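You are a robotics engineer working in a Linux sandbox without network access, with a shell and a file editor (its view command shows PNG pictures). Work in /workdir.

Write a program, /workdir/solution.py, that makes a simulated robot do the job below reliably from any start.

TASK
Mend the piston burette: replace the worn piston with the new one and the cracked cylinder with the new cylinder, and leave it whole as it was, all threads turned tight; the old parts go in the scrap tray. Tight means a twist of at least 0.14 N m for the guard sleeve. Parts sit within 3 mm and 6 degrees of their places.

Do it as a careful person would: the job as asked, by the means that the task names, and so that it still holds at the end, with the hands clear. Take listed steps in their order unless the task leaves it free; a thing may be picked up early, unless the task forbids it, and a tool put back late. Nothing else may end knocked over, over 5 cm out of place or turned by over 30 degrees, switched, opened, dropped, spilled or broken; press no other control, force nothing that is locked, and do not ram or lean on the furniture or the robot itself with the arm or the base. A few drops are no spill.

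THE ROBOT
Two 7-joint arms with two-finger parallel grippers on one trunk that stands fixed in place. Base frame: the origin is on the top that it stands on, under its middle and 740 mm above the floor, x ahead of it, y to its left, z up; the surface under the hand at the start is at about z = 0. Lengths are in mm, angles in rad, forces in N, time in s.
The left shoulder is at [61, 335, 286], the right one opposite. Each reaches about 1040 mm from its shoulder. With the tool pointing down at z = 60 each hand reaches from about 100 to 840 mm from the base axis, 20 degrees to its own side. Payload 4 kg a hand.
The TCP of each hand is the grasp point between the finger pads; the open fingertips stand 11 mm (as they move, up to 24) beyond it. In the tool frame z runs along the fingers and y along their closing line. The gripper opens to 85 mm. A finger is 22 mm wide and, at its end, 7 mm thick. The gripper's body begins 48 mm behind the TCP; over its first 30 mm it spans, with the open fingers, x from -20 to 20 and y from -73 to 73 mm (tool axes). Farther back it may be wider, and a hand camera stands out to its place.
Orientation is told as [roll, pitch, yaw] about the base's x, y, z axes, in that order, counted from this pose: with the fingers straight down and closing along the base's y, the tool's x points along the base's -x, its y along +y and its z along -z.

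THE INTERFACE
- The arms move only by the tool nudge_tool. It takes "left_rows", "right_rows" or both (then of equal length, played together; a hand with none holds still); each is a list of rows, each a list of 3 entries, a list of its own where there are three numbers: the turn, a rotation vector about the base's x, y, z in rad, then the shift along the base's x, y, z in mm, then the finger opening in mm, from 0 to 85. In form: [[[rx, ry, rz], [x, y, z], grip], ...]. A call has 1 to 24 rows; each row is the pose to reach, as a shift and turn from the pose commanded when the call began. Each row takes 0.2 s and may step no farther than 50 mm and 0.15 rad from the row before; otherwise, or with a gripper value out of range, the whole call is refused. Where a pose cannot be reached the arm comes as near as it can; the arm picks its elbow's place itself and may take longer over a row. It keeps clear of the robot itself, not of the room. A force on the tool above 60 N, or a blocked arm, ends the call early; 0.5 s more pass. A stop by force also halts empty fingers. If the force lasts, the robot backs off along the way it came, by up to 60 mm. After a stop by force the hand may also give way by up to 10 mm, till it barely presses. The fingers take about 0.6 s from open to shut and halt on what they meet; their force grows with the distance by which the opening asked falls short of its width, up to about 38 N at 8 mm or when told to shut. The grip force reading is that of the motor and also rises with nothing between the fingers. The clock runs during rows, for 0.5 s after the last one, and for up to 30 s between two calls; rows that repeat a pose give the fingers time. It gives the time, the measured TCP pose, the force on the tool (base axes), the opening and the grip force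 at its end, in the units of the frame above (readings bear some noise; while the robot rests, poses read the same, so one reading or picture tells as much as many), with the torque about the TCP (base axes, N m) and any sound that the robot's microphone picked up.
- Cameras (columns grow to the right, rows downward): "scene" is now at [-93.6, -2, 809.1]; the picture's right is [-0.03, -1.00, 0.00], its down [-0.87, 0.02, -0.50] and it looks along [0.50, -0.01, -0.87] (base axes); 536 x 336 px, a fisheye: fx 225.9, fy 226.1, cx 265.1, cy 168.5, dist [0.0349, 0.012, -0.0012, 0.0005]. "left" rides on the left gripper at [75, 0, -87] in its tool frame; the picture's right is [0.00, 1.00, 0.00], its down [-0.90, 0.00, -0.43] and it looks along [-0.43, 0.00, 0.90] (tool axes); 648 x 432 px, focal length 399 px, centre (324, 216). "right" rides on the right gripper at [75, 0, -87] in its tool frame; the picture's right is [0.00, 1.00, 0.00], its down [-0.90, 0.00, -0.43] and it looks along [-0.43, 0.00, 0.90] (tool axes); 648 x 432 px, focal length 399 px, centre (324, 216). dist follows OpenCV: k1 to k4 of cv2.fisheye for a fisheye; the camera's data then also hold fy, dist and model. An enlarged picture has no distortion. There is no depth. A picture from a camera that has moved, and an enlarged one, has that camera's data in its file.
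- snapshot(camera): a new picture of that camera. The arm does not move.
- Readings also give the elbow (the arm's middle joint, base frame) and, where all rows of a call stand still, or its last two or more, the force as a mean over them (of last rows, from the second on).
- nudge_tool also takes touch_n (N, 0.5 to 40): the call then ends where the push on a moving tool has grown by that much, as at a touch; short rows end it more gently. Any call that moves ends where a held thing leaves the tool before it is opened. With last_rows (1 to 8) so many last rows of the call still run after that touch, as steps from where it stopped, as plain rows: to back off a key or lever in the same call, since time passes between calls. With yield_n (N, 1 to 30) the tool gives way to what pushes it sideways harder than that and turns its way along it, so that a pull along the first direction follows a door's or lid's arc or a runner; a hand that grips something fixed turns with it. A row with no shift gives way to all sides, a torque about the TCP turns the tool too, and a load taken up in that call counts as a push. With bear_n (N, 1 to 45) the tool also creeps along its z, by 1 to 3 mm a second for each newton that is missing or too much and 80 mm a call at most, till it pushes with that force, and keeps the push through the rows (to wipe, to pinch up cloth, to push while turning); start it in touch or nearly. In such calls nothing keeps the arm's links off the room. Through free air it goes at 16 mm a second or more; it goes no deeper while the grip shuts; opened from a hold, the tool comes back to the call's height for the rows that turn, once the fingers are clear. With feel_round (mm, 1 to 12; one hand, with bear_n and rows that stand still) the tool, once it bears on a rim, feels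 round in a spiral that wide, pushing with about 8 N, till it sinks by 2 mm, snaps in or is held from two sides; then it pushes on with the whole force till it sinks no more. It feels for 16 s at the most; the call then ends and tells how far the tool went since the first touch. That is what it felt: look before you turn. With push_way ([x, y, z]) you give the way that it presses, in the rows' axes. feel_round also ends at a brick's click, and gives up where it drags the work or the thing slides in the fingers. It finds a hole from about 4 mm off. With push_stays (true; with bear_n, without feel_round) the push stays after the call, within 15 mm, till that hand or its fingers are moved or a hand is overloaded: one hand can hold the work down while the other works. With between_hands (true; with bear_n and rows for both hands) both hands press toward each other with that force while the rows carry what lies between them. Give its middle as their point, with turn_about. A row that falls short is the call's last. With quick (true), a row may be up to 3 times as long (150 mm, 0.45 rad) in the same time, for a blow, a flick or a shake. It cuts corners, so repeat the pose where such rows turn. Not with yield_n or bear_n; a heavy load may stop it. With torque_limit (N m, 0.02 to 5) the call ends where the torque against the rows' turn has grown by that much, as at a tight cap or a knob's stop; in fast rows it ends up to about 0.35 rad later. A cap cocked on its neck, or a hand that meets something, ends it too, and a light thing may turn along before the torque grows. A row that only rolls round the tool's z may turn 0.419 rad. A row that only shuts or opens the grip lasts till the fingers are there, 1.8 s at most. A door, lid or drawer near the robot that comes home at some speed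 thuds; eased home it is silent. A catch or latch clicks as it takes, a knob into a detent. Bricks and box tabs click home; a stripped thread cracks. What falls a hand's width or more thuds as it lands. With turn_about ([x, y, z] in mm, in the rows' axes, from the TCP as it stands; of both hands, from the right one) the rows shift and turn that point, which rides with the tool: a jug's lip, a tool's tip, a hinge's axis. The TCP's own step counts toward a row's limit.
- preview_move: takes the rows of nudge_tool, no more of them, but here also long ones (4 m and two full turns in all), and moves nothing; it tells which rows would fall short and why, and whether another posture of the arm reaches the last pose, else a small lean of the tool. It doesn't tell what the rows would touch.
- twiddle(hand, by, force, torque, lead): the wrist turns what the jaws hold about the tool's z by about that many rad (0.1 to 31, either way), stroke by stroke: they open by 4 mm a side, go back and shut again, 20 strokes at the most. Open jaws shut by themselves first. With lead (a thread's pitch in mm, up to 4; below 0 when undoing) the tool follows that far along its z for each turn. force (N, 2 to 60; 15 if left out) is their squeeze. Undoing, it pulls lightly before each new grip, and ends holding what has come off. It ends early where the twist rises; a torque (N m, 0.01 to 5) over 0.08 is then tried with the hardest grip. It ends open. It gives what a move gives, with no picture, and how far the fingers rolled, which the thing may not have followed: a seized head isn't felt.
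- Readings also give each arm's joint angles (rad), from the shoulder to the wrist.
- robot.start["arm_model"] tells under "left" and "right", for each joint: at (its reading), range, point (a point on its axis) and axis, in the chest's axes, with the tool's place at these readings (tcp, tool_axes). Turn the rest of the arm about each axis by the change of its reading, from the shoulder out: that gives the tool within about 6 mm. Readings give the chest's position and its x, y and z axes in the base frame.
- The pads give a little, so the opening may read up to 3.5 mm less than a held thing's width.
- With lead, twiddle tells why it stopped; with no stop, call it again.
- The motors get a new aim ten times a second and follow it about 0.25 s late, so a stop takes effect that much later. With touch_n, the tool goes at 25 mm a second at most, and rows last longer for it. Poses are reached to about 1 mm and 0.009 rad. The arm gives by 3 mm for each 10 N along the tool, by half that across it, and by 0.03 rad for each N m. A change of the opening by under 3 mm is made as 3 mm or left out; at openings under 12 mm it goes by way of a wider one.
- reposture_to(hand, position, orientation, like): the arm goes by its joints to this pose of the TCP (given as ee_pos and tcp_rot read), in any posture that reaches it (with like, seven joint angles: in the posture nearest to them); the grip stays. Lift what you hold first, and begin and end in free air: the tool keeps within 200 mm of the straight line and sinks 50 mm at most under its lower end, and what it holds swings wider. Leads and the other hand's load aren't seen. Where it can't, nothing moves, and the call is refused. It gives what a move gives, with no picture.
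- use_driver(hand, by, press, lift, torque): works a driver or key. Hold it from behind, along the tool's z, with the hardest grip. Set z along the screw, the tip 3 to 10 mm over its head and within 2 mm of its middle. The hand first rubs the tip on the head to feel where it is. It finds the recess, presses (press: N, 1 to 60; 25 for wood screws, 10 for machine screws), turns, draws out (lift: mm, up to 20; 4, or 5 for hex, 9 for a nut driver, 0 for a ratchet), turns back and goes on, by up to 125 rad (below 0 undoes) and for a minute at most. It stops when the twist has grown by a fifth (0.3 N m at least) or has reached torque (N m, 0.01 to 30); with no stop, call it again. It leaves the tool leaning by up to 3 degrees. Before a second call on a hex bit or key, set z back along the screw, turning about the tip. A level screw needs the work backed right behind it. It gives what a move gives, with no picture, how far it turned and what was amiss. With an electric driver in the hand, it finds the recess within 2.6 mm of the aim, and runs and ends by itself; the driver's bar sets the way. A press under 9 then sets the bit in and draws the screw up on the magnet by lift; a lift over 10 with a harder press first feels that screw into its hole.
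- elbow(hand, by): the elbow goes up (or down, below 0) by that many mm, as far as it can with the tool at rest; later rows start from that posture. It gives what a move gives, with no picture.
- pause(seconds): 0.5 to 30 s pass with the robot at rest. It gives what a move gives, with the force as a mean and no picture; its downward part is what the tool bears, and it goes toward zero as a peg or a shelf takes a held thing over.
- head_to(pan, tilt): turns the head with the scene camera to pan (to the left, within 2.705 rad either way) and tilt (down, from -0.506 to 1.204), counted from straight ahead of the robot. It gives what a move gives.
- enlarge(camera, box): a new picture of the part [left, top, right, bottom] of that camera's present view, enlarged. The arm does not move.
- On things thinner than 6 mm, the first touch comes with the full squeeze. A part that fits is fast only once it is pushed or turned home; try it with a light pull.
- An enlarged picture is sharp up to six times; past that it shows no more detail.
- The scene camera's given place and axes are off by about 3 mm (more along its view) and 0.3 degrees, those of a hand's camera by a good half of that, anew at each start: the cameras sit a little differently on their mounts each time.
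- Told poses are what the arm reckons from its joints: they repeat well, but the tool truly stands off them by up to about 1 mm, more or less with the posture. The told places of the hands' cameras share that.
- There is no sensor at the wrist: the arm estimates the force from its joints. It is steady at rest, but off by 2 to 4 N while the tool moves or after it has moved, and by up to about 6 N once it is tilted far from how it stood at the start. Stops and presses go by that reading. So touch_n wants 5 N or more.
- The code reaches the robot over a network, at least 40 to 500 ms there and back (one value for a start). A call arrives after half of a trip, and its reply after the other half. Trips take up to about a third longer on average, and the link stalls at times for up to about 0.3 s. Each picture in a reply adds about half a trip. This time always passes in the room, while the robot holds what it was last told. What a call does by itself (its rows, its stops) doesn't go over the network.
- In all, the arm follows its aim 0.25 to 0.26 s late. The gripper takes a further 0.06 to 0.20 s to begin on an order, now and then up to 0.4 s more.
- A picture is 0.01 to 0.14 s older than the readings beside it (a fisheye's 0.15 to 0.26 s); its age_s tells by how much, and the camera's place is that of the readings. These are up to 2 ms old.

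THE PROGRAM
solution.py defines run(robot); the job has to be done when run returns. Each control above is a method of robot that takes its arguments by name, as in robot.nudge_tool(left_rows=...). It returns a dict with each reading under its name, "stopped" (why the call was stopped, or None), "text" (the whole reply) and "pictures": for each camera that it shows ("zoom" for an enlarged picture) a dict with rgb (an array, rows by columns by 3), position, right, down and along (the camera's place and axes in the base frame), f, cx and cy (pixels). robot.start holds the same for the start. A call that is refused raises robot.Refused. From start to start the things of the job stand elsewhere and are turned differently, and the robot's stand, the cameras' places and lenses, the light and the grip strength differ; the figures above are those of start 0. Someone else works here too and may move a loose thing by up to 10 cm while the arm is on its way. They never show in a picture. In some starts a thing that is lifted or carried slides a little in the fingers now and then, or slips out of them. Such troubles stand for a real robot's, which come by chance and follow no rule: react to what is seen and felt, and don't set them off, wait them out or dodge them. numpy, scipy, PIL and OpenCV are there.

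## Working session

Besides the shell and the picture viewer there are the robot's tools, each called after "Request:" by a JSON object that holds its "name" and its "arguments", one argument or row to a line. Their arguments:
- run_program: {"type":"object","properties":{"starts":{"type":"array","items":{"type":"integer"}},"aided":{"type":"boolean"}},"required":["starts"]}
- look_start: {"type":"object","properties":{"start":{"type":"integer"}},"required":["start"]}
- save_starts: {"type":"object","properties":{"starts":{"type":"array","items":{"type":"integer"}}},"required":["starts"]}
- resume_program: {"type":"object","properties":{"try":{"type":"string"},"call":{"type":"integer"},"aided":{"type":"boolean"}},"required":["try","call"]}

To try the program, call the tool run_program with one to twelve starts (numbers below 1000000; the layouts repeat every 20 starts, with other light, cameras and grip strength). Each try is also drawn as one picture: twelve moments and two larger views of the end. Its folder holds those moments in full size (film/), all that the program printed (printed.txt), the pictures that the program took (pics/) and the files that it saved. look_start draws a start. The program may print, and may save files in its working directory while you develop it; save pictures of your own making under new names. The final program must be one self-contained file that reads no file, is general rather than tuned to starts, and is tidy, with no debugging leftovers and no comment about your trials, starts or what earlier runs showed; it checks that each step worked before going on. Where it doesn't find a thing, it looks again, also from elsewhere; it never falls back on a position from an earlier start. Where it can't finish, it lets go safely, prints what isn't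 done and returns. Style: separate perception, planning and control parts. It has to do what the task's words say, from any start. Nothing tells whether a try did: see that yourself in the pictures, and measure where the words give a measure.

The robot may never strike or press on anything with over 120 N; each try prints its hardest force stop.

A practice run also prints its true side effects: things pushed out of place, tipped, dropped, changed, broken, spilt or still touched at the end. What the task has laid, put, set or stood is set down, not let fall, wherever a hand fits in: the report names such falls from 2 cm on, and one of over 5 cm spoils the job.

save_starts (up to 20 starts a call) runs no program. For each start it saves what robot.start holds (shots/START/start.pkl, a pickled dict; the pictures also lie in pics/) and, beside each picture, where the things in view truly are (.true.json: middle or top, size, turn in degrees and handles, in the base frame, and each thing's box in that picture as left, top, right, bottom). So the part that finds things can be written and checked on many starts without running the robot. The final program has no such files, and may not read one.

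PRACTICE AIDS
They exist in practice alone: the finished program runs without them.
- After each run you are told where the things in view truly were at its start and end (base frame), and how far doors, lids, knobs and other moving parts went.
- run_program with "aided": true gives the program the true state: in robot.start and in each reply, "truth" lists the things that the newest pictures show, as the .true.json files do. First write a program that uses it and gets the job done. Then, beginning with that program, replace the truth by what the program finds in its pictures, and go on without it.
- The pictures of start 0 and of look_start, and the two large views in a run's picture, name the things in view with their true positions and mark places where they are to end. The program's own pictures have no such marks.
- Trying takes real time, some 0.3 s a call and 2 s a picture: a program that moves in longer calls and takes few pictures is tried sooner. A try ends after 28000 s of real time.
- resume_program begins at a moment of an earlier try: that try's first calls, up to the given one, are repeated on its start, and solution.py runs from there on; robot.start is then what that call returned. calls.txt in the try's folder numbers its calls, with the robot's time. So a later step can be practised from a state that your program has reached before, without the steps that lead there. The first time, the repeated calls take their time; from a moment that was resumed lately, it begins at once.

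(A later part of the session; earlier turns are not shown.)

```bash
cd /workdir && cat src/a_geometry.py src/b_perception.py
```

```text
"""Mend a piston burette with a two-armed robot.

The guard sleeve is unscrewed, the valve head is set aside, the cracked cylinder and the worn
piston go into the scrap tray, and the burette is built up again with the new parts.

Parts of this file: geometry, perception, planning, control, and the job itself.
Lengths are in mm, angles in rad, forces in N, all in the base frame unless stated otherwise.
"""
from dataclasses import dataclass, field, replace
from itertools import chain, islice, product

import cv2
import numpy as np
from scipy import ndimage
from scipy.optimize import minimize
from scipy.spatial.transform import Rotation

# ======================================================================================
# Geometry
# ======================================================================================

UP = np.array([0.0, 0.0, 1.0])


class Failure(Exception):
    """The job cannot be finished."""


class Setback(Exception):
    """A step went wrong in a way that another try can put right."""


def length(vectors):
    return np.linalg.norm(vectors, axis=-1)


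def unit(vectors):
    return vectors / np.maximum(length(vectors), 1e-9)[..., None]


def wrap(angle):
    return (angle + np.pi) % (2 * np.pi) - np.pi


def level(heading):
    """Horizontal unit vectors."""
    return np.stack([np.cos(heading), np.sin(heading), np.zeros_like(heading)], -1)


def bearing(vectors):
    return np.arctan2(vectors[..., 1], vectors[..., 0])


def at_height(point, z):
    return np.array([point[0], point[1], z], float)


def grid(*ranges):
    """All combinations of the given values, one in each row."""
    return np.stack(np.meshgrid(*ranges, indexing="ij"), -1).reshape(-1, len(ranges)).astype(float)


def around(reach, step):
    """Values from -reach to reach, zero among them."""
    return step * np.arange(-(reach // step), reach // step + 1)


def tool_axes(yaw, tilt):
    """Tool axes (as columns) for a turn about the vertical and a lean about the closing line."""
    yaw, tilt = np.broadcast_arrays(np.asarray(yaw, float), np.asarray(tilt, float))
    ahead, sin, cos = level(yaw), np.sin(tilt)[..., None], np.cos(tilt)[..., None]
    return np.stack([sin * UP - cos * ahead, level(yaw + np.pi / 2), -sin * ahead - cos * UP], -1)


def fingertip(opening):
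    """How far the fingertips stand beyond the TCP."""
    return 24.0 - 13.0 * (opening / 85.0) ** 2.5


@dataclass(frozen=True)
class Stance:
    """A pose of the tool whose closing line is level; the fields may be arrays of such poses."""
    position: np.ndarray
    yaw: float
    tilt: float = 0.0

    @property
    def axes(self):
        return tool_axes(self.yaw, self.tilt)

    def shifted(self, shift):
        return replace(self, position=self.position + shift)

    def __getitem__(self, index):
        return Stance(self.position[index], self.yaw[index], self.tilt[index])


@dataclass(frozen=True)
class Pose:
    """Where a round part is: the middle of its foot, and its axis from foot to top.
    Both fields may be arrays of such poses."""
    foot: np.ndarray
    axis: np.ndarray = field(default_factory=UP.copy)

    @property
    def lean(self):
        return np.arctan2(length(self.axis[:2]), self.axis[2])

    @property
    def standing(self):
        return abs(self.axis[2]) > 0.9

    def at(self, height):
        return self.foot + np.multiply.outer(height, self.axis)

    def __getitem__(self, index):
        return Pose(self.foot[index], self.axis[index])

    def seen_from(self, tool):
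        return Pose((self.foot - tool.position) @ tool.axes, self.axis @ tool.axes)

    def carried_by(self, tool):
        return Pose(tool.position + tool.axes @ self.foot, tool.axes @ self.axis)


@dataclass(frozen=True)
class Place:
    """Where a square thing stands on the bench; the heading is that of its long side."""
    centre: np.ndarray
    heading: float

    @property
    def axes(self):
        return np.stack([level(self.heading), level(self.heading + np.pi / 2), UP], -1)

    def local(self, points):
        return (points - self.centre) @ self.axes

    def world(self, points):
        return self.centre + points @ self.axes.T


@dataclass(frozen=True)
class Part:
    """A round part. Its seat and its mouths are heights of its foot above the bench: when it is home,
    and wherever it has to find a way in as it goes on. Its pinch, where the fingers take it, and its
    waist, where it is wide and lies steady, are measured from its foot."""
    name: str
    radius: float
    height: float
    seat: float
    mouths: tuple
    pinch: float
    waist: float

    @property
    def opening(self):
        return 2 * self.radius + 16.0

    def middle(self, pose):
        return pose.at(self.height / 2)

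    def depth(self, lean):
        """How far it reaches below its middle when it leans that far from upright."""
        return abs(np.cos(lean)) * self.height / 2 + abs(np.sin(lean)) * self.radius


SLEEVE = Part("guard sleeve", 25.0, 89.0, 47.0, (143.0, 59.0), 71.0, 44.0)
HEAD = Part("valve head", 14.0, 36.0, 107.0, (115.0,), 21.0, 14.0)
OLD_CYLINDER = Part("cracked cylinder", 13.0, 70.0, 45.0, (87.0,), 55.0, 35.0)
NEW_CYLINDER = replace(OLD_CYLINDER, name="new cylinder")
OLD_PISTON = Part("worn piston", 10.0, 26.0, 61.0, (75.0,), 20.0, 12.0)
NEW_PISTON = replace(OLD_PISTON, name="new piston")
CYLINDERS = (OLD_CYLINDER, NEW_CYLINDER)

BASE_SIZE = np.array([120.0, 110.0, 40.0])
BASE_TABS = np.array([168.0, 24.0, 7.0])
BOSS_RADIUS, BOSS_TOP = 19.5, 55.0
ROD_RADIUS, ROD_TOP = 3.5, 75.0
TRAY_SIZE, TRAY_FLOOR = np.array([150.0, 120.0, 28.0]), 4.0
LEAFLET_SIZE, LEAFLET_LEAN = np.array([420.0, 193.0, 265.0]), 0.59
THREAD_PITCH, THREAD_TURNS = 2.0, 3.0
PINCH_DEPTH = 10.0
# The bench that the burette is clamped to, measured from the burette.
BENCH_SIDES, BENCH_FRONT, RAIL, RAIL_TOP, WALL = 640.0, 370.0, 480.0, 75.0, 600.0


def to_segment(points, start, end):
    start, span = np.asarray(start, float), np.subtract(end, start)
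    share = np.clip((points - start) @ span / (span @ span), 0, 1)
    return length(points - start - share[..., None] * span)


def to_solid(excess):
    """Signed distance from a solid, given how far points lie beyond each pair of its faces."""
    return length(np.maximum(excess, 0)) + np.minimum(excess.max(-1), 0)


def to_box(local, size):
    return to_solid(np.abs(local - UP * size[2] / 2) - size / 2)


def to_round(points, pose, radius, height):
    offset = points - pose.at(height / 2)
    along = offset @ pose.axis
    across = length(offset - along[..., None] * pose.axis)
    return to_solid(np.stack([across - radius, np.abs(along) - height / 2], -1))


def to_tray_wall(local):
    across = np.abs(to_solid(np.abs(local[..., :2]) - (TRAY_SIZE[:2] / 2 - 2)))
    return to_solid(np.stack([across - 3, local[..., 2] - TRAY_SIZE[2]], -1))


def to_leaflet(local):
    """The leaflet leans back from its front edge; the room behind it counts as solid."""
    front = (local[..., 2] * LEAFLET_LEAN - local[..., 1] - LEAFLET_SIZE[1] / 2) / np.hypot(1, LEAFLET_LEAN)
    return np.maximum(to_box(local, LEAFLET_SIZE), front) - 8


@dataclass
class Scene:
    """What is known of the bench. The robot's posts are rods with two ends and a radius.
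    A part is in `parts` while it is neither held nor lost."""
    burette: Place
    tray: Place
    leaflet: Place
    posts: list
    parts: dict = field(default_factory=dict)

    def shift(self, offset):
        self.burette, self.tray, self.leaflet = (replace(place, centre=place.centre + offset)
                                                 for place in (self.burette, self.tray, self.leaflet))
        self.parts = {part: replace(pose, foot=pose.foot + offset) for part, pose in self.parts.items()}

    def seat(self, part):
        return Pose(at_height(self.burette.centre, part.seat))

    def on_burette(self, pose):
        return length((pose.foot - self.burette.centre)[:2]) < 8 and pose.lean < 0.3

    def in_tray(self, points):
        return (np.abs(self.tray.local(points))[..., :2] < TRAY_SIZE[:2] / 2).all(-1)

    def ground(self, points):
        """Height of what a loose part would rest on at these places."""
        on_base = (np.abs(self.burette.local(points))[..., :2] < BASE_SIZE[:2] / 2).all(-1)
        return np.where(on_base, BASE_SIZE[2], np.where(self.in_tray(points), TRAY_FLOOR, 0.0))

    def on_bench(self, points, margin):
        sideways, back, _ = np.moveaxis(self.burette.local(points), -1, 0)
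        return (np.abs(sideways) < BENCH_SIDES - margin) & (margin - BENCH_FRONT < back) & (back < RAIL - margin)

    def distance(self, points, skip=()):
        """Distance of points from all that stands on the bench and behind it."""
        boss, on_base = Pose(self.burette.centre), self.burette.local(points)
        distances = [to_box(on_base, BASE_SIZE), to_box(on_base, BASE_TABS),
                     np.maximum(RAIL - on_base[..., 1], on_base[..., 2] - RAIL_TOP), WALL - on_base[..., 1],
                     to_tray_wall(self.tray.local(points)), to_leaflet(self.leaflet.local(points))]
        distances += [to_segment(points, start, end) - radius for start, end, radius in self.posts]
        if "boss" not in skip:
            distances += [to_round(points, boss, BOSS_RADIUS, BOSS_TOP),
                          to_round(points, boss, ROD_RADIUS, ROD_TOP)]
        distances += [to_round(points, pose, part.radius, part.height)
                      for part, pose in self.parts.items() if part not in skip]
        return np.min(distances, axis=0)

    def sightline(self, points, eyes, skip=()):
        """How closely the lines of sight to these points pass anything else."""
        ranges = np.r_[10:100:12, 100:500:40].reshape(-1, *points.ndim * [1])
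        reached = np.minimum(ranges, length(eyes - points)[..., None])
        return self.distance(points + reached * unit(eyes - points), skip).min(0)


# ======================================================================================
# Perception
# ======================================================================================

FAINTEST_EDGE = 1.0
COLOUR_WEIGHT = 5.0


class Picture:
    """A picture without distortion, and the edges in it."""

    def __init__(self, data, offset=0.0):
        self.shades = data["rgb"].astype(np.float32)
        self.position = np.array(data["position"]) + offset
        self.axes = np.stack([data["right"], data["down"], data["along"]], -1)
        self.focal, self.middle = data["f"], np.array([data["cx"], data["cy"]])
        self._edges = {}

    def pixels(self, points):
        local = (points - self.position) @ self.axes
        return local[..., :2] / np.maximum(local[..., 2:], 1.0) * self.focal + self.middle

    def shows(self, points):
        pixels = self.pixels(points)
        return ((pixels > 0) & (pixels < self.shades.shape[1::-1])).all(-1)

    def point(self, pixel, z):
        """The point at that height which shows in a pixel."""
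        ray = self.axes @ np.append((pixel - self.middle) / self.focal, 1.0)
        return self.position + ray * (z - self.position[2]) / ray[2]

    def scale(self, point):
        """Pixels to the mm at a point."""
        return self.focal / length(point - self.position)

    @staticmethod
    def sample(values, pixels):
        return cv2.remap(values, pixels.astype(np.float32), None, cv2.INTER_LINEAR)

    def edges(self, blur):
        """The direction across each edge as a doubled angle, of about unit length where it is clear."""
        blur = round(2 * blur) / 2
        if blur in self._edges:
            return self._edges[blur]
        if blur > 0:
            self._edges[blur] = cv2.GaussianBlur(self.edges(0), (0, 0), blur)
        else:
            smooth = cv2.GaussianBlur(self.shades, (0, 0), 1.0)
            smooth += (COLOUR_WEIGHT - 1) * (smooth - smooth.mean(-1, keepdims=True))
            across, down = (cv2.Sobel(smooth, cv2.CV_32F, *order, scale=0.2) for order in ((1, 0), (0, 1)))
            doubled = np.dstack([(across ** 2 - down ** 2).sum(-1), (2 * across * down).sum(-1)])
            strength = length(doubled)
            weight = 0.55 * (strength + FAINTEST_EDGE ** 2 + 2 * np.median(strength)) ** -0.9
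            self._edges[blur] = (doubled * weight[..., None]).astype(np.float32)
        return self._edges[blur]

    def colours(self):
        """For each pixel: how much more red than blue it is, and how much lighter than most."""
        red, green, blue = np.moveaxis(np.log(cv2.GaussianBlur(self.shades, (0, 0), 1.0) + 12), -1, 0)
        return red - blue, green - np.median(green)

    def agreement(self, points, tangents, blur):
        """For bits of lines in space: near 1 where an edge runs along them, about 0 elsewhere."""
        pixels = self.pixels(points)
        across, down = np.moveaxis(unit(self.pixels(points + tangents) - pixels), -1, 0)
        found = self.sample(self.edges(blur), pixels)
        return found[..., 0] * (down ** 2 - across ** 2) - found[..., 1] * 2 * across * down


def climb(score, count, step):
    """The numbers near zero at which a score has its peak."""
    simplex = np.vstack([np.zeros(count), step * np.eye(count)])
    options = {"initial_simplex": simplex, "xatol": step / 20, "fatol": 1.0}
    return minimize(lambda numbers: -score(numbers), simplex[0], method="Nelder-Mead", options=options).x


class Outline:
    """The edges of a round part.

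    A ring is a radius, a height, and the side from which all of it shows (1 from the top, -1 from
    the foot, 0 from neither). A hole is a ring that shows from its side alone. A wall is a radius
    and two heights. A disc hides what is behind it.
    """

    def __init__(self, rings, walls, holes=(), discs=()):
        turns = (np.arange(28) + 0.5) * np.pi / 14
        bits = [(radius, height, turn, side, 0, outer) for outer, edges in enumerate((holes, rings))
                for radius, height, side in edges for turn in turns]
        bits += [(radius, height, 0, 0, flank, 1) for radius, low, high in walls for flank in (-1, 1)
                 for height in np.arange(low + 1.5, high, 3.0)]
        self.bits, self.discs = np.array(bits).T, discs
        self.rim = np.array(rings + walls)[:, :2]
        self.groups = (self.bits[4][:, None] == [-1, 0, 1]).astype(float)

    def foot_clearance(self, axis):
        """Height of the foot above the ground that the part rests on."""
        return np.max(self.rim[:, 0] * length(axis[:2]) - self.rim[:, 1] * axis[2])

    def trace(self, poses, eye):
        """Points and tangents of the edges for each pose, and how much of each the eye can see."""
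        radius, height, turn, side, flank, outer = self.bits
        foot, axis = np.broadcast_arrays(np.atleast_2d(poses.foot), poses.axis)
        above = ((eye - foot) * axis).sum(-1, keepdims=True)
        toward = eye - foot - above * axis
        away = length(toward)[:, None]
        frame = np.stack([toward / away, np.cross(axis, toward / away), axis], 1)
< truncated lines 381-489 >
def varied(part, pose, change):
    """Poses that differ by a shift of the part's middle and a change of its axis, six numbers in all."""
    axis = unit(pose.axis + change[..., 3:])
    return Pose(part.middle(pose) + change[..., :3] - part.height / 2 * axis, axis)


def stacked(poses):
    return Pose(np.vstack([pose.foot for pose in poses]), np.vstack([pose.axis for pose in poses]))


def likeness(picture, part):
    """For each pixel: how well its colour suits the part. The part averages 1 or more."""
    warmth, lightness = picture.colours()
    if part == HEAD:
        return 2.5 * (warmth < -0.4)
    if part == SLEEVE:
        return 2.5 * ((warmth > 0.3) | (lightness < -0.1))
    if part == NEW_PISTON:
        return 4.0 * (np.abs(warmth) < 0.4) * (lightness > 0.08)
    if part == NEW_CYLINDER:
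        return 1.1 * (np.abs(warmth) < 0.4) * (lightness > -0.75)
    return 4.0 * (warmth > 0.4)


class Finder:
    """Finds one part in one picture, from rough to fine. Its axis may swing about the hinge."""

    def __init__(self, picture, part, hinge=UP):
        self.picture, self.part, self.hinge = picture, part, hinge
        self.outline, self.likeness, self.gripped, self.ruled_out = OUTLINES[part], None, None, []
        self._plane = np.array([np.cross(hinge, UP), UP])

    def _edge_scores(self, poses, blur):
        scale = self.picture.scale(np.atleast_2d(self.part.middle(poses)).mean(0))
        whole, weakest = self.outline.scores(self.picture, poses, blur * scale)
        if self.gripped is not None:
            sideways = length((self.part.middle(poses) - self.part.middle(self.gripped))[..., :2])
            whole -= np.minimum(sideways / 9, 0.5) ** 2 + (length(poses.axis - self.gripped.axis) / 0.3) ** 2
        return whole, weakest

    def _scores(self, poses, blur):
        """A loose part also has to show all of its outline, and its colour."""
        whole, weakest = self._edge_scores(poses, blur)
        if self.likeness is None:
            return whole
        points = poses.at(np.linspace(0.15, 1, 5) * self.part.height).reshape(5, -1, 3)
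        colour = self.picture.sample(self.likeness, self.picture.pixels(points)).mean(0)
        return (whole + weakest) / 2 * np.minimum(colour, 1)

    def _ways(self, pose):
        """Changes of pose that each move the outline about a mm; the first goes along the line of sight."""
        ray = unit(self.part.middle(pose) - self.picture.position)
        sideways = unit(np.cross(ray, self.picture.axes[:, 1]))
        ways = [np.r_[shift, 0, 0, 0] for shift in (3 * ray, sideways, np.cross(ray, sideways))]
        swing = np.cross(self.hinge, pose.axis)
        return np.array(ways + [np.r_[0, 0, 0, 3 * swing / self.part.height]] * int(length(swing) > 0.3))

    def _likeliest(self, poses, blur, count):
        """Those of many poses that the picture bears out best, no two of them alike."""
        batches = np.array_split(np.arange(len(poses.foot)), len(poses.foot) // 1000 + 1)
        scores = np.concatenate([self._scores(poses[batch], blur) for batch in batches])
        for _ in range(min(count, len(scores))):
            best = scores.argmax()
            yield poses[best]
            scores[(length(poses.foot - poses.foot[best]) < 3) & (poses.axis @ poses.axis[best] > 0.98)] = -1

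    def _neighbours(self, pose):
        ways = self._ways(pose)[1:]
        steps = [around(2, 1), around(2, 1), around(3, 1.5)][:len(ways)]
        return varied(self.part, pose, grid(*steps) @ ways)

    def _sharpened(self, pose):
        def score(numbers, blur):
            return self._edge_scores(varied(self.part, pose, numbers @ ways), blur)[0][0] - (numbers[0] / 25) ** 2

        ways = self._ways(pose)
        numbers = np.zeros(len(ways))
        for blur, step in ((0.4, 0.6), (0.12, 0.25)):
            numbers = numbers + climb(lambda change: score(numbers + change, blur), len(ways), step)
        pose = varied(self.part, pose, numbers @ ways)
        return self._scores(pose, 0.12)[0] - (numbers[0] / 25) ** 2, pose

    def _find(self, poses):
        """The best pose near any of these, which may be 4 mm apart, after its score."""
        near = stacked([self._neighbours(pose) for pose in self._likeliest(poses, 1.4, 40)])
        return max(map(self._sharpened, self._likeliest(near, 0.4, 4)), key=lambda fit: fit[0])

    def _open_places(self, scene, centre, reach):
        """Places near the centre where the part has room and would be in sight, and where edges show."""
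        places = at_height(centre, 0) + grid(around(reach, 4), around(reach, 4), [0])
        for tried in self.ruled_out:
            places = places[length(places - tried) > 14]
        places[:, 2] = scene.ground(places)
        middles = places + self.part.radius * UP
        busy = length(self.picture.edges(0)) * self.likeness
        busy = cv2.GaussianBlur(busy, (0, 0), self.part.radius * self.picture.scale(centre))
        busy = self.picture.sample(busy, self.picture.pixels(middles)[:, None])[:, 0]
        scene = replace(scene, posts=[(start, end, radius - 12) for start, end, radius in scene.posts])
        free = self.picture.shows(middles) & (scene.distance(middles) > self.part.radius - 5)
        free[free] = scene.sightline(places[free] + self.part.height * UP, self.picture.position) > -4
        order = np.argsort(-busy)
        return places[order[free[order]][:1500]]

    def on_ground(self, scene, centre, reach, axes):
        """Finds the part resting within reach of a place, its axis about like one of these."""
        blur = self.part.radius * self.picture.scale(centre) / 3
        self.likeness = cv2.GaussianBlur(likeness(self.picture, self.part).astype(np.float32), (0, 0), blur)
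        places = self._open_places(scene, centre, reach)
        if len(places) == 0:
            return 0.0, None
        poses = []
        for axis in axes:
            shift = at_height(-self.part.height / 2 * axis, self.outline.foot_clearance(axis))
            poses.append(Pose(places + shift, np.tile(axis, (len(places), 1))))
        score, pose = self._find(stacked(poses))
        ray = self.part.middle(pose) - self.picture.position
        rise = scene.ground(self.part.middle(pose)) + self.outline.foot_clearance(pose.axis) - pose.foot[2]
        return score, Pose(pose.foot + ray * rise / ray[2], pose.axis)

    def hints(self, scene, centre, reach, axes):
        """The best few matches for a part that rests within reach of a place, each after its score."""
        for _ in range(3):
            score, pose = self.on_ground(scene, centre, reach, axes)
            if score < Eyes.HINTED:
                return
            yield score, pose
            self.ruled_out.append(at_height(self.part.middle(pose), 0))

    def near(self, guess, shifts):
        """Finds the part with its axis about as guessed, and its foot shifted by about one of these."""
        return self._find(Pose(guess.foot + shifts, np.tile(guess.axis, (len(shifts), 1))))

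    def in_hand(self, guess, gripped):
        """Finds the part near a guess. It slides down more readily than it leaves the line on which it was gripped."""
        self.gripped = gripped
        return self.near(guess, grid(around(6, 2), around(9, 3)) @ self._plane)

    def swung(self, guess, pivot):
        """Finds the part turned from the guess by any angle about the hinge."""
        turns = Rotation.from_rotvec(np.outer(around(1.6, 0.08), self.hinge))
        self.gripped = None
        return self._find(stacked([Pose(pivot + shift + turns.apply(guess.foot - pivot), turns.apply(guess.axis))
                                   for shift in grid(around(6, 3), around(6, 3)) @ self._plane]))

    def on_burette(self, scene):
        """Finds the part on the axis of the burette, at whatever height it is."""
        seat = scene.seat(self.part)
        score, pose = self.near(seat, np.outer(np.arange(0, min(self.part.mouths[-1] - self.part.seat, 40) + 4, 3), UP))
        ray = self.part.middle(pose) - self.picture.position
        share = (seat.foot - pose.foot)[:2] @ ray[:2] / (ray[:2] @ ray[:2] + 0.1 * ray[2] ** 2)
        return score, Pose(pose.foot + share * ray)


def attitudes(part):
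    """The axes with which a part can come to rest."""
    ring = level(np.arange(24) * np.pi / 12)
    if part == HEAD:
        return np.vstack([UP, ring, unit(ring - 0.6 * UP)])
    return np.vstack([UP, ring[:12]] if part in CYLINDERS else [UP, -UP, ring])


class Lens:
    """Where a camera sits on what carries it, and in which pixels things show before enlarging."""

    def __init__(self, data, position, axes):
        self.mount = (data["position"] - position) @ axes
        self.axes = axes.T @ np.stack([data["right"], data["down"], data["along"]], -1)
        self.focal, self.middle = data["f"], np.array([data["cx"], data["cy"]])
        self.size, self.fisheye = np.array(data["rgb"].shape[1::-1]), data.get("model") == "fisheye"

    def box(self, points, margin, aspect):
        """The part of the view that shows these points of the carrier's frame, and a margin round them."""
        local = (points - self.mount) @ self.axes
        angle = np.arctan2(length(local[:, :2]), local[:, 2])[:, None]
        pixels = self.middle + self.focal * unit(local[:, :2]) * (angle if self.fisheye else np.tan(angle))
        spread = self.focal * margin / (length(local) if self.fisheye else local[:, 2])[:, None]
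        low, high = (pixels - spread).min(0), (pixels + spread).max(0)
        half = np.clip(((high - low) / [2 * aspect, 2]).max(), 40, self.size[1] / 2) * np.array([aspect, 1])
        centre = np.clip((low + high) / 2, half, self.size - half)
        return np.r_[centre - half, centre + half].round().astype(int).tolist()


class Eyes:
    """Takes pictures and tells what they show."""
    HEAD_TILT = 1.15
    OVERVIEW = (-140, -148, 140, 132)
    FURNITURE_SEEN = 0.65
    HINTED, SEEN, FOUND, SURE = 0.22, 0.27, 0.42, 0.58
    TILE = 140.0

    def __init__(self, robot, hands):
        self.robot, self.head, self.head_offset = robot, None, np.zeros(3)
        self.lenses = {hand: Lens(robot.start["pictures"][hand.side], hand.position, hand.axes) for hand in hands}

    def _enlarged(self, camera, box):
        return self.robot.enlarge(camera=camera, box=box)["pictures"]["zoom"]

    def _turn_head(self, pan):
        self.robot.head_to(pan=pan, tilt=self.HEAD_TILT)
        self.head = Lens(self.robot.snapshot(camera="scene")["pictures"]["scene"], np.zeros(3), np.eye(3))

    def _from_hand(self, hand, part, pose, reach):
        lens = self.lenses[hand]
        box = lens.box(pose.seen_from(hand).at(np.array([0, part.height])), part.radius + reach, 1.5)
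        return Picture({**self._enlarged(hand.side, box), "position": hand.position + hand.axes @ lens.mount})

    def furniture(self):
        """The places of the burette, the scrap tray and the leaflet."""
        best = 3 * [(0.0, None)]
        for pan in (0.0, 0.5, -0.5):
            self._turn_head(pan)
            box = (np.tile(self.head.middle, 2) + self.OVERVIEW).round().astype(int).tolist()
            found = find_furniture(Picture(self._enlarged("scene", box)))
            best = [max(fits, key=lambda fit: fit[0]) for fits in zip(best, found)]
            if min(score for score, _ in best) > self.FURNITURE_SEEN:
                break
        if min(score for score, _ in best[:2]) < self.FURNITURE_SEEN - 0.15:
            raise Failure("the burette and the scrap tray cannot both be seen")
        if pan != 0:
            self._turn_head(0.0)
        burette, tray, leaflet = (place for _, place in best)
        if burette.local(leaflet.centre)[1] < 0:
            burette = replace(burette, heading=burette.heading + np.pi)
        return burette, tray, leaflet

    def glimpse(self, part, place, axes, scene):
        """The best matches for a part that the head camera sees round a place, each after its score."""
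        box = self.head.box(place + np.outer([0, part.height], UP), self.TILE + 35, 1.0)
        picture = Picture(self._enlarged("scene", box), self.head_offset)
        return list(Finder(picture, part).hints(scene, place, self.TILE + 10, axes))

    def sight(self, hand, part, guess, scene):
        """The pose of a part that rests close to the guess, either way round, or None."""
        finder = Finder(self._from_hand(hand, part, guess, 12), part)
        if scene.on_burette(guess):
            score, pose = finder.on_burette(scene)
        else:
            fit, flipped = (finder.on_ground(scene, part.middle(guess), 12, [end * guess.axis]) for end in (1, -1))
            score, pose = flipped if flipped[0] > max(fit[0] + 0.1, self.FOUND) else fit
        return pose if score > self.SEEN else None

    def spot(self, hand, part, place, axes, scene):
        """The pose of a loose part anywhere round a place, or None."""
        for _, hint in Finder(self._from_hand(hand, part, Pose(place), 110), part).hints(scene, place, 120, axes):
            finder = Finder(self._from_hand(hand, part, hint, 12), part)
            score, pose = finder.on_ground(scene, part.middle(hint), 16, axes)
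            if score > self.FOUND:
                return pose
        return None

    def grip(self, hand):
        """The pose of the held part in the tool frame, or None."""
        guess = hand.hold.carried_by(hand)
        finder = Finder(self._from_hand(hand, hand.part, guess, 8), hand.part, hinge=hand.axes[:, 1])
        score, pose = finder.in_hand(guess, hand.first_hold.carried_by(hand))
        if score < self.FOUND:
            swung = finder.swung(guess, hand.position + PINCH_DEPTH * hand.axes[:, 2])
            score, pose = swung if swung[0] > max(score + 0.1, self.FOUND) else (score, pose)
        return pose.seen_from(hand) if score > self.SEEN else None

    def sleeve_view(self, hand, guess):
        """Where the foot of the sleeve seems to be, from where that is seen, and the tool's axes; or None."""
        picture = self._from_hand(hand, SLEEVE, guess, 20)
        score, pose = Finder(picture, SLEEVE).near(guess, grid(around(24, 4), around(24, 4), [0]))
        return (pose.foot, picture.position, hand.axes) if score > self.FOUND else None

    def calibrate(self, hand, views, seat):
        """From views of the sleeve: corrects the cameras' places, and tells how far the seat is off."""
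        rows, misses = [np.eye(3, 5) / 2], [np.zeros(3)]
        for foot, eye, axes in views:
            ray = unit(foot + SLEEVE.height / 2 * UP - eye)
            weight = 4 * np.eye(3) - 3 * np.outer(ray, ray)
            rows.append(weight @ np.hstack([-axes, np.eye(3, 2)]))
            misses.append(weight @ (foot - seat.foot))
        solution = np.linalg.lstsq(np.vstack(rows), np.concatenate(misses), rcond=None)[0]
        self.lenses[hand].mount += solution[:3]
        self.head_offset = at_height(solution[3:], 0)
        return self.head_offset
```

```bash
cd /workdir && cat src/d_control.py; cat runs/051_start94/printed.txt | head -40
```

```text
# ======================================================================================
# Control
# ======================================================================================

ROWS_PER_CALL = 24
SQUEEZE = 8.0


def batches(count, size):
    return np.array_split(np.arange(count), -(-count // size))


class Body:
    """The robot together with its latest readings."""

    def __init__(self, robot):
        self.robot, self.reading = robot, robot.start

    def do(self, control, **arguments):
        try:
            self.reading = getattr(self.robot, control)(**arguments)
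        except self.robot.Refused as refusal:
            raise Setback(f"{control} was refused: {refusal}") from None
        return self.reading


class Hand:
    """Moves one hand, and knows what it holds."""

    def __init__(self, body, side):
        self.body, self.side = body, side
        self.opening = min(self.width, 85.0)
        self.part = self.hold = self.first_hold = self.dropped_at = None
        self.is_down = False
        self.aim = self.position, self.axes

    def _read(self, name):
        return np.array(self.body.reading[f"{self.side}_{name}"], float)

    @property
    def position(self):
        return self._read("ee_pos")

    @property
    def axes(self):
        return Rotation.from_euler("xyz", self._read("tcp_rot")).as_matrix() @ tool_axes(0.0, 0.0)

    @property
    def width(self):
        return float(self._read("gripper_width"))

    @property
    def twist(self):
        return self._read("moment")[2]

    @property
    def elbow(self):
        return self._read("elbow")

    @property
    def stance(self):
        _, closing, along = self.axes.T
        yaw = bearing(closing) - np.pi / 2
        return Stance(self.position, yaw, np.arctan2(-along @ level(yaw), -along[2]))

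    @property
    def load(self):
        return None if self.part is None else (self.part, self.hold)

    @property
    def bottom(self):
        """Height of the held part's underside."""
        pose = self.hold.carried_by(self)
        return self.part.middle(pose)[2] - self.part.depth(0.0 if pose.standing else pose.lean)

    def _rows(self, path):
        """Rows for a path, with turns that run on smoothly past half a circle."""
        rows, last = [], np.zeros(3)
        position, axes = self.aim
        turns = Rotation.from_matrix(path.axes @ axes.T).as_rotvec()
        for turn, shift in zip(turns, path.position - position):
            last = min((turn, turn - 2 * np.pi * unit(turn)), key=lambda option: length(option - last))
            rows.append([last.tolist(), shift.tolist(), self.opening])
        return rows

    def _send(self, rows, **options):
        """Plays rows and tells whether something stopped them."""
        reply = self.body.do("nudge_tool", **{f"{self.side}_rows": rows}, **options)
        turn, shift, _ = rows[-1]
        self.aim = self.aim[0] + shift, Rotation.from_rotvec(turn).as_matrix() @ self.aim[1]
        if reply["stopped"] is not None or "out of reach" in reply["text"]:
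            self.aim = self.position, self.axes
        if self.part is not None and self.width < 2 * self.part.radius - SQUEEZE + 2.5:
            lost, self.part, self.dropped_at = self.part, None, self.position
            raise Setback(f"the {lost.name} has left the fingers")
        return reply["stopped"] is not None

    def can_follow(self, path):
        picks = np.unique(np.linspace(0, len(path.yaw) - 1, ROWS_PER_CALL).round().astype(int))
        try:
            reply = self.body.robot.preview_move(**{f"{self.side}_rows": self._rows(path[picks])})
        except self.body.robot.Refused:
            return False
        return "fall short" not in reply["text"]

    def follow(self, path, **options):
        for picks in batches(len(path.yaw), ROWS_PER_CALL):
            if self._send(self._rows(path[picks]), **options):
                raise Setback(f"the {self.side} hand was stopped on its way")
            if length(path.position[picks[-1]] - self.position) > 6:
                self.aim = self.position, self.axes
                raise Setback(f"the {self.side} hand fell short")
            self._trim()

    def retrace(self, path):
        self.move(path[-1])
        self.follow(path[::-1])

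    def _trim(self):
        """Draws the remembered aim a little toward the measured pose, so that it cannot drift."""
        position, axes = self.aim
        error = Rotation.from_matrix(self.axes @ axes.T).as_rotvec()
        self.aim = position + 0.3 * (self.position - position), Rotation.from_rotvec(0.3 * error).as_matrix() @ axes

    def reposture(self, goal, joints):
        """Goes to a stance through free air, in the posture that is nearest to these joint angles."""
        orientation = Rotation.from_matrix(goal.axes @ tool_axes(0.0, 0.0).T).as_euler("xyz")
        self.body.do("reposture_to", hand=self.side, position=goal.position.tolist(),
                     orientation=orientation.tolist(), like=joints)
        self.aim = self.position, self.axes

    def move(self, goal, pace=40.0, within=np.inf, **options):
        """Goes straight to a stance nearby, and corrects itself until it is that close to it."""
        for _ in range(4):
            start = self.stance
            self.follow(leg(start, replace(goal, yaw=start.yaw + wrap(goal.yaw - start.yaw)), pace), **options)
            lean = length(Rotation.from_matrix(goal.axes @ self.axes.T).as_rotvec()[:2])
            if length((goal.position - self.position)[:2]) + 40 * lean < within:
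                break

    def lift(self, rise):
        self.move(self.stance.shifted(rise * UP), pace=20)

    def feel(self, rise, step, force):
        """Goes straight up or down until it meets that force; tells whether it did."""
        count = int(np.ceil(abs(rise) / step))
        for calls in batches(count, ROWS_PER_CALL):
            rows = [[[0, 0, 0], [0, 0, rise * (row + 1) / count], self.opening] for row in range(len(calls))]
            if self._send(rows, touch_n=force):
                return True
        return False

    def work_loose(self, rise):
        """Pulls upward while twisting to and fro, so that a tight part slides up that far without a jerk."""
        top = self.position[2] + rise
        for _ in range(5):
            rows = [[[0, 0, 0.12 * np.sin(row * np.pi / 4)], [0, 0, row / 2], self.opening] for row in range(1, 17)]
            self._send(rows, touch_n=40)
            if self.position[2] > top:
                break

    def _bear(self, force, shifts, **options):
        self._send([[[0, 0, 0], shift, self.opening] for shift in shifts.tolist()], bear_n=force, **options)
        self.aim = self.position, self.axes

    def press(self, force):
        """Bears down with that force and eases off again, giving way sideways all the while."""
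        self._bear(force, np.zeros((10, 3)), yield_n=1)
        self._bear(2, np.zeros((8, 3)), yield_n=1)

    def wipe(self, stroke, force):
        """Bears down with that force, keeps it up while moving sideways, and eases off again."""
        self._bear(force, np.outer(np.linspace(-0.2, 1, ROWS_PER_CALL).clip(0), stroke))
        self._bear(2, np.zeros((8, 3)))

    def drag(self, width, stroke):
        """Shuts the fingers on a thing of that width, slides it sideways, and lets it go."""
        opening = self.opening
        self.set_fingers(width - SQUEEZE)
        shifts = np.outer(eased_steps(length(stroke), 0.0, 10.0), stroke) + 1.5 * UP
        self._send([[[0, 0, 0], shift, self.opening] for shift in shifts.tolist()], touch_n=15)
        self.set_fingers(opening)

    def screw(self, angle, **options):
        """Turns about the vertical along the thread; returns how far the hand went."""
        count, went = int(np.ceil(abs(angle) / 0.145)), 0.0
        for calls in batches(count, 20):
            turns = angle * np.arange(1, len(calls) + 1) / count
            before = self.stance.yaw
            rows = [[[0, 0, turn], [0, 0, THREAD_PITCH * turn / (2 * np.pi)], self.opening] for turn in turns]
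            stopped = self._send(rows, **options)
            went += wrap(self.stance.yaw - before)
            if stopped:
                break
        return went

    def set_fingers(self, opening):
        self.opening = float(opening)
        self._send(2 * [[[0, 0, 0], [0, 0, 0], self.opening]])

    def grip(self, part, pose):
        """Shuts the fingers on a part, which that centres between them."""
        self.set_fingers(2 * part.radius - SQUEEZE)
        if abs(self.width - 2 * part.radius + 1) > 4:
            self.set_fingers(part.opening)
            raise Setback(f"the fingers did not shut on the {part.name}")
        self.part = part
        self.note_hold(pose.seen_from(self))
        self.first_hold = self.hold

    def note_hold(self, hold):
        self.hold = Pose(hold.foot * [1, 0, 1], unit(hold.axis * [1, 0, 1]))

    def release(self):
        """Opens the fingers and returns where that leaves the part."""
        if self.position[2] - self.aim[0][2] > 2:
            self._send([[[0, 0, 0], (self.position - self.aim[0]).tolist(), self.opening]])
        part, pose = self.part, self.hold.carried_by(self)
        self.part = None
        self.set_fingers(part.opening)
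        return pose


{'worn piston': [215.0, -275.0, 4.0], 'cracked cylinder': [214.0, -222.0, 4.0], 'new cylinder': [226.0, 225.0, 0.0], 'valve head': [88.0, -140.0, 0.0]
OK cpu 41
```

```bash
cd /workdir && cat src/e_job.py
```

```text
# ======================================================================================
# The job
# ======================================================================================

TRIES = 16
PROBES = np.vstack([np.zeros((2, 3)), 1.3 * level(np.arange(6) * np.pi / 3), 2.5 * level(np.arange(8) * np.pi / 4)])
LOOSE_FIT = {SLEEVE: THREAD_PITCH * THREAD_TURNS, NEW_CYLINDER: 8.0}
SEATED = 3.0
TIGHT = 0.28


class Job:
    """Takes the burette apart and builds it up again, checking every step."""

    def __init__(self, robot):
        self.body = Body(robot)
        self.hands = [Hand(self.body, side) for side in ("left", "right")]
        chest = np.array(robot.start["chest position"])
        self.arms = {hand: Linkage(robot.start["arm_model"][hand.side], chest) for hand in self.hands}
        self.eyes = Eyes(robot, self.hands)
        self.scene, self.planners, self.main, self.busy, self.trail = None, {}, None, None, []
        self.last_places, self.handled, self.screwed_on = {}, set(), True
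        self.steps = [
            ("find the burette", self.survey),
            ("find the new piston", lambda: self.search(NEW_PISTON)),
            ("find the new cylinder", lambda: self.search(NEW_CYLINDER)),
            ("take off the guard sleeve", lambda: self.bring(SLEEVE, BENCH)),
            ("take off the valve head", lambda: self.bring(HEAD, BENCH)),
            ("scrap the cracked cylinder", lambda: self.bring(OLD_CYLINDER, TRAY)),
            ("scrap the worn piston", lambda: self.bring(OLD_PISTON, TRAY)),
            ("fit the new piston", lambda: self.bring(NEW_PISTON, BURETTE)),
            ("fit the new cylinder", lambda: self.bring(NEW_CYLINDER, BURETTE)),
            ("put the valve head back", lambda: self.bring(HEAD, BURETTE)),
            ("screw the guard sleeve on tight", lambda: self.bring(SLEEVE, BURETTE)),
            ("take the hands away", self.rest),
        ]

    # ---------------------------------------------------------------- getting about

    def travel(self, hand, goal, rise=0.0):
        """Takes a hand to that far above a stance, if it can get there and on down; tells whether it did."""
        if self.busy not in (None, hand):
            self.rest()
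        for path in self.planners[hand].routes(hand.stance, goal.shifted(rise * UP), hand.opening, hand.load):
            if hand.can_follow(joined([path, leg(path[-1], path[-1].shifted(-rise * UP))])):
                self.busy = hand
                hand.follow(path)
                self.trail.append(path)
                return True
        return False

    def rest(self):
        """Takes the working hand up and away, with its elbow out of the head camera's view."""
        if self.busy is None:
            return
        hand, arm = self.busy, self.arms[self.busy]
        while not self.travel(hand, arm.rest):
            if not self.trail:
                raise Failure(f"the {hand.side} hand has no clear way out")
            hand.retrace(self.trail.pop())
        if length(hand.elbow - arm.resting_elbow) > 60:
            hand.reposture(arm.rest, arm.REST_JOINTS)
        self.busy, self.trail = None, []

    # ---------------------------------------------------------------- looking

    def survey(self):
        for hand in self.hands:
            hand.lift(max(400 - hand.position[2], 0))
            hand.reposture(self.arms[hand].rest, Linkage.REST_JOINTS)
        posts = TRUNK + [post for arm in self.arms.values() for post in arm.column]
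        scene = self.scene = Scene(*self.eyes.furniture(), posts)
        for hand, other in (self.hands, self.hands[::-1]):
            self.planners[hand] = Planner(scene, self.arms[hand], self.arms[other])
        self.hands.sort(key=lambda hand: -self.planners[hand].upright_reach(scene.burette.centre))
        self.main = self.hands[0]
        scene.parts = {part: scene.seat(part) for part in (SLEEVE, HEAD, OLD_CYLINDER, OLD_PISTON)}
        scene.shift(self.eyes.calibrate(self.main, self.circle_sleeve(), scene.seat(SLEEVE)))

    def circle_sleeve(self):
        """Views of the sleeve from all round, which tell its axis and how the camera sits."""
        hand, seat, views = self.main, self.scene.seat(SLEEVE), []
        for share, rise in ((1.0, 110), (0.7, 45), (0.3, 110), (0.0, 45), (0.5, 70), (0.9, 70), (0.1, 70)):
            over = Stance(seat.at(SLEEVE.pinch + PINCH_DEPTH + rise), 0.0)
            low, high = self.planners[hand].sweep(over, 85.0)
            yaws = (low + high) / 2 + (share - 0.5) * (high - low) * np.array([1.0, 0.85, 0.7])
            if any(self.travel(hand, replace(over, yaw=yaw)) for yaw in yaws):
                views += filter(None, [self.eyes.sleeve_view(hand, seat)])
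            if len(views) == 4:
                return views
        raise Failure("the guard sleeve cannot be made out on the burette")

    def look(self, hand, part):
        """Makes sure that a part is about where it is thought to be, and returns its exact pose."""
        guess = self.scene.parts.pop(part)
        self.last_places[part] = at_height(part.middle(guess), 0)
        pose = self.eyes.sight(hand, part, guess, self.scene)
        if pose is None:
            raise Setback(f"the {part.name} is not where it was")
        self.scene.parts[part] = pose
        return pose

    def confirm(self, hand, part):
        """The exact pose of a part, provided that what was planned for it still holds."""
        planned, pose = self.scene.parts[part], self.look(hand, part)
        if self.scene.on_burette(pose):
            return Pose(at_height(self.scene.burette.centre, planned.foot[2]))
        if length(part.middle(pose) - part.middle(planned)) > 8 or pose.axis @ planned.axis < 0.98:
            raise Setback(f"the {part.name} is not quite where it was")
        return pose

    def likely_places(self, part, axes):
        """Where to look for a part: where it last was, what the head camera hints at, then all over."""
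        def spread(step):
            places = last + grid(around(1200, step), around(1200, step), [0])
            places = places[self.scene.on_bench(places, -step / 3) & (length(places) < 1000)]
            return places[np.argsort(length(places - last), kind="stable")]

        last = self.last_places.get(part, self.scene.burette.centre)
        if part in self.last_places:
            yield last
        for tiles in np.split(spread(2 * Eyes.TILE), [5, 9]):
            doubtful = []
            for tile in tiles:
                self.rest()
                for score, pose in self.eyes.glimpse(part, tile, axes, self.scene):
                    if score > Eyes.SURE:
                        yield part.middle(pose)
                    elif score > Eyes.SEEN:
                        doubtful.append((score, part.middle(pose)))
            yield from (place for _, place in sorted(doubtful, key=lambda hint: -hint[0])[:3])
        yield from spread(150)

    def search(self, part):
        axes = attitudes(part) if part in self.handled else [UP]
        for place in self.likely_places(part, axes):
            pose = self.inspect(part, place, axes)
            if pose is not None:
                self.scene.parts[part] = pose
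                return
        raise Failure(f"the {part.name} is nowhere to be seen")

    def inspect(self, part, place, axes):
        """Looks for a part round a place, with whichever hand can get a view of it."""
        place = at_height(place, self.scene.ground(place))
        for hand in self.hands:
            if not any(self.travel(hand, view) for view in self.planners[hand].views(place)[:9:3]):
                continue
            if hand.opening < 85:
                hand.set_fingers(85)
            pose = None
            if part in self.handled and length((place - self.scene.burette.centre)[:2]) < 15:
                pose = self.eyes.sight(hand, part, self.scene.seat(part), self.scene)
            return pose or self.eyes.spot(hand, part, place, axes, self.scene)
        return None

    def check_hold(self, hand):
        """Sees whether the held part has slid in the fingers."""
        hand.note_hold(self.eyes.grip(hand) or hand.hold)

    # ---------------------------------------------------------------- moving parts

    def has_arrived(self, part, goal):
        pose = self.scene.parts[part]
        if self.scene.on_burette(pose):
            return goal == BURETTE and pose.foot[2] < part.seat + SEATED
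        if goal == TRAY:
            return self.scene.in_tray(part.middle(pose))
        return goal == BENCH and pose.lean < 0.3 and pose.foot[2] < TRAY_FLOOR + 2

    def bring(self, part, goal):
        for _ in range(TRIES):
            try:
                self.stand_down()
                if part not in self.scene.parts:
                    self.search(part)
                if not self.has_arrived(part, goal):
                    self.shift(part, goal)
                if part in self.scene.parts and self.has_arrived(part, goal):
                    return
            except Setback as setback:
                print(f"Trying again: {setback}.")
                self.note_loss(part)
        raise Failure(f"the {part.name} could not be brought to rest {goal}")

    def note_loss(self, part):
        if self.busy is not None and self.busy.dropped_at is not None:
            self.last_places[part], self.busy.dropped_at = at_height(self.busy.dropped_at, 0), None

    def stand_down(self):
        """After a setback: stands on the bench what is still held, and takes the fingers clear."""
        hand = self.busy
        if hand is not None and hand.part is not None:
            over_burette = length((hand.position - self.scene.burette.centre)[:2]) < 30
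            hand.lift(max((hand.part.mouths[0] if over_burette else 20) + HOVER - hand.bottom, 0))
            self.check_hold(hand)
            near = self.planners[self.main].bench_spots(hand.part)
            far = self.planners[hand].bench_spots(hand.part, reach=700, step=40, count=60)
            self.put(hand, replace(near, leans=ANY_WAY_UP[:3]), replace(far, leans=ANY_WAY_UP))
        elif hand is not None and hand.is_down:
            hand.lift(45)
            hand.is_down = False

    def shift(self, part, goal):
        """Takes a part to its goal, or else to where it is easier to take."""
        for spots in self.planners[self.main].stops(part, goal):
            for hand in self.hands[:1 if spots.region == BURETTE else 2]:
                planner = self.planners[hand]
                for pose, grasp in planner.ways_to_take(part, self.scene.parts[part], spots):
                    rise, hand.opening = planner.rise(part, pose), part.opening
                    if self.travel(hand, grasp, rise):
                        self.scene.parts[part] = pose
                        self.take(hand, part, grasp, rise)
                        return self.put(hand, spots)
        return self.coax(part)

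    def coax(self, part):
        """Draws a lying part out of a corner in which the fingers cannot get round it."""
        planned = self.scene.parts[part]
        for hand in self.hands if planned.lean > 0.3 else ():
            planner = self.planners[hand]
            for opening, stance, stroke in chain(planner.drags(part), planner.wipes(part)):
                hand.opening = opening
                if self.travel(hand, stance, 3 * HOVER):
                    error = part.middle(self.confirm(hand, part)) - part.middle(planned)
                    del self.scene.parts[part]
                    hand.is_down = True
                    hand.move(stance.shifted(error + 2 * UP), pace=10, touch_n=15)
                    if opening > 0:
                        hand.drag(part.height, stroke)
                    else:
                        hand.wipe(stroke, 10)
                    return
        raise Failure(f"no hand can get at the {part.name}")

    def take(self, hand, part, grasp, rise):
        """From above a part: looks, closes in, grips it and lifts it."""
        planned = self.scene.parts[part]
        pose = self.confirm(hand, part)
        if pose.standing:
            grasp = grasp.shifted(pose.foot - planned.foot)
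        else:
            yaw = grasp.yaw + wrap(bearing(pose.axis) - bearing(planned.axis))
            grasp = pinching(part, pose, yaw, grasp.tilt, self.scene.ground(part.middle(pose)))
        hand.move(grasp.shifted(rise * UP))
        self.handled.add(part)
        hand.is_down = True
        hand.move(grasp, pace=10, within=0.8, touch_n=15)
        if part == SLEEVE and self.screwed_on:
            self.unscrew(hand)
        else:
            hand.grip(part, pose)
        del self.scene.parts[part]
        if self.scene.on_burette(pose):
            if part in CYLINDERS:
                hand.work_loose(12)
            hand.feel(max(part.mouths[0] - hand.bottom, 5), 2.5, 40)
        hand.move(replace(grasp.shifted(rise * UP), yaw=hand.stance.yaw), pace=20)
        hand.is_down = False
        self.check_hold(hand)

    def put(self, hand, *choices):
        """Carries the held part to the first of the spots that suits, sets it down, and looks how it rests."""
        part, planner, region = hand.part, self.planners[hand], choices[0].region
        if region == BURETTE and abs(hand.hold.axis[0]) > 0.15:
            raise Setback(f"the {part.name} sits askew in the fingers")
        for stance, lean, rise in (way for spots in choices for way in planner.settings(part, hand.hold, spots)):
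            if self.travel(hand, stance, rise):
                break
        else:
            raise Setback(f"there is no way to put the {part.name} {region}")
        middle = part.middle(hand.hold.carried_by(stance))
        place = at_height(middle, self.scene.ground(middle))
        hand.is_down = True
        if region == BURETTE:
            self.fit(hand, part, stance.yaw)
        else:
            self.set_down(hand, part, place, stance.yaw, lean)
        hand.lift(planner.rise(part, Pose(np.zeros(3), self.scene.parts[part].axis)))
        hand.is_down = False
        self.look(hand, part)

    def aim(self, hand, place, yaw, lean, within):
        """Brings the held part to where it would rest on that place."""
        self.check_hold(hand)
        hand.move(setting(hand.part, hand.hold, place, yaw, lean), pace=10, within=within, touch_n=15)

    def lower(self, hand, height):
        """Lowers the held part until it rests; tells whether that is at the given height."""
        for _ in range(3):
            if hand.bottom > height + 14:
                hand.feel(height + 8 - hand.bottom, 4.0, 14)
            hand.feel(min(height - hand.bottom, 0) - 7, 1.2, 8)
            if hand.bottom < height + 2:
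                return True
        return False

    def set_down(self, hand, part, place, yaw, lean):
        self.aim(hand, place + 8 * UP, yaw, lean, within=2.0)
        self.lower(hand, place[2])
        if hand.position[2] > setting(part, hand.hold, place, yaw, lean).position[2] + 7:
            raise Setback(f"something is in the way of the {part.name}")
        pose = hand.release()
        axis = unit(pose.axis * ([1, 1, 0] if lean in LYING else UP))
        middle = at_height(part.middle(pose), place[2] + part.depth(lean))
        self.scene.parts[part] = Pose(middle - part.height / 2 * axis, axis)

    def fit(self, hand, part, yaw):
        """Threads the held part onto the burette, feeling for the way in, and takes it home."""
        for mouth in part.mouths:
            for probe in PROBES:
                self.aim(hand, at_height(self.scene.burette.centre, mouth + 4) + probe, yaw, 0.0, within=0.6)
                hand.feel(-10, 1.0, 7)
                if hand.bottom < mouth - 3.5:
                    break
                hand.lift(6)
            else:
                raise Setback(f"the {part.name} does not go on")
        height = part.seat + LOOSE_FIT.get(part, 0.0)
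        if not self.lower(hand, height) or part == NEW_CYLINDER:
            hand.press(15)
        if hand.bottom > height + 3:
            raise Setback(f"the {part.name} does not go home")
        self.scene.parts[part] = Pose(at_height(self.scene.burette.centre, height))
        hand.release()
        if part == NEW_CYLINDER:
            self.press_home(hand, part, yaw)
        if part == SLEEVE:
            self.tighten(hand)

    def press_home(self, hand, part, yaw):
        """Presses on the cylinder's rim with the fingertips, harder and harder, until it is home."""
        opening = 2 * part.radius - 9.5
        home = Stance(self.scene.seat(part).at(part.height + fingertip(opening)), yaw)
        hand.move(home.shifted(20 * UP), pace=15)
        hand.set_fingers(opening)
        hand.move(home.shifted(13 * UP), within=0.6)
        for force in (35, 45, 45):
            hand.feel(-16, 1.5, 8)
            hand.press(force)
            if hand.position[2] < home.position[2] + 1.5:
                break
        self.scene.parts[part] = Pose(self.scene.seat(part).at(hand.position[2] - home.position[2]))
        hand.lift(8)
        hand.set_fingers(part.opening)

    # ---------------------------------------------------------------- the thread

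    def regrip(self, hand, pose, yaw):
        """Winds the open hand back to that yaw and takes the sleeve anew."""
        if hand.part is not None:
            hand.release()
        start = hand.stance
        outward = bearing(start.position - self.arms[hand].shoulder) + np.pi
        goal = Stance(pose.at(SLEEVE.pinch + PINCH_DEPTH), yaw)
        hand.follow(leg(replace(start, yaw=outward + wrap(start.yaw - outward)), goal, 10))
        hand.move(goal, within=0.6)
        hand.grip(SLEEVE, pose)

    def thread_sweep(self, hand):
        over = Stance(self.scene.seat(SLEEVE).at(SLEEVE.pinch + PINCH_DEPTH), 0.0)
        return self.planners[hand].sweep(over, SLEEVE.opening)

    def unscrew(self, hand):
        """Turns the sleeve until a light pull lifts it off; it stays in the hand."""
        seat, (low, high), turns = self.scene.seat(SLEEVE), self.thread_sweep(hand), 0.0
        while turns < 2 * THREAD_TURNS:
            self.regrip(hand, Pose(seat.at(THREAD_PITCH * min(turns, THREAD_TURNS))), low)
            turns += hand.screw(min(high - low, max(2 * np.pi * (THREAD_TURNS - turns) + 0.6, 2.0))) / (2 * np.pi)
            if turns > THREAD_TURNS and not hand.feel(10, 1.0, 9):
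                self.screwed_on = False
                return
        raise Failure("the guard sleeve does not come off")

    def tighten(self, hand):
        """Runs the sleeve down, then turns it in small steps until it bears enough twist."""
        seat, (low, high) = self.scene.seat(SLEEVE), self.thread_sweep(hand)
        left, room, self.screwed_on = 2 * np.pi * THREAD_TURNS, 0.0, True
        while left > -4 * np.pi:
            if room < 0.1 or room < left + 0.8 < high - low:
                self.regrip(hand, Pose(seat.at(THREAD_PITCH * max(left, 0) / (2 * np.pi))), high)
                room = high - low
            went = hand.screw(-np.clip(left - 0.3, 0.05, room), torque_limit=0.8)
            left, room = left + went, room + went
            if left < 0.4 and hand.twist > TIGHT + 0.25:
                wound = hand.twist
                pose = hand.release()
                if wound - hand.twist > TIGHT:
                    self.scene.parts[SLEEVE] = seat
                    return
                hand.grip(SLEEVE, pose)
        hand.release()
        raise Setback("the guard sleeve does not get tight")

    # ---------------------------------------------------------------- giving up

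    def let_go(self):
        """Lowers what is still held until it rests on something, and opens the fingers."""
        hand = self.busy
        if hand is not None and hand.part is not None:
            hand.feel(-hand.bottom - 5, 3.0, 8)
            hand.release()
            hand.lift(60)

    def withdraw(self):
        """Leaves the bench in a safe state, as far as that can be done."""
        for step in (self.stand_down, self.let_go, self.stand_down, self.rest):
            try:
                step()
            except (Failure, Setback) as trouble:
                print(f"While withdrawing: {trouble}.")


def run(robot):
    job = Job(robot)
    for number, (_, step) in enumerate(job.steps):
        try:
            step()
        except (Failure, Setback) as trouble:
            print(f"Stopped: {trouble}. Not done: {'; '.join(name for name, _ in job.steps[number:])}.")
            job.withdraw()
            return
    print("The burette is mended.")
```

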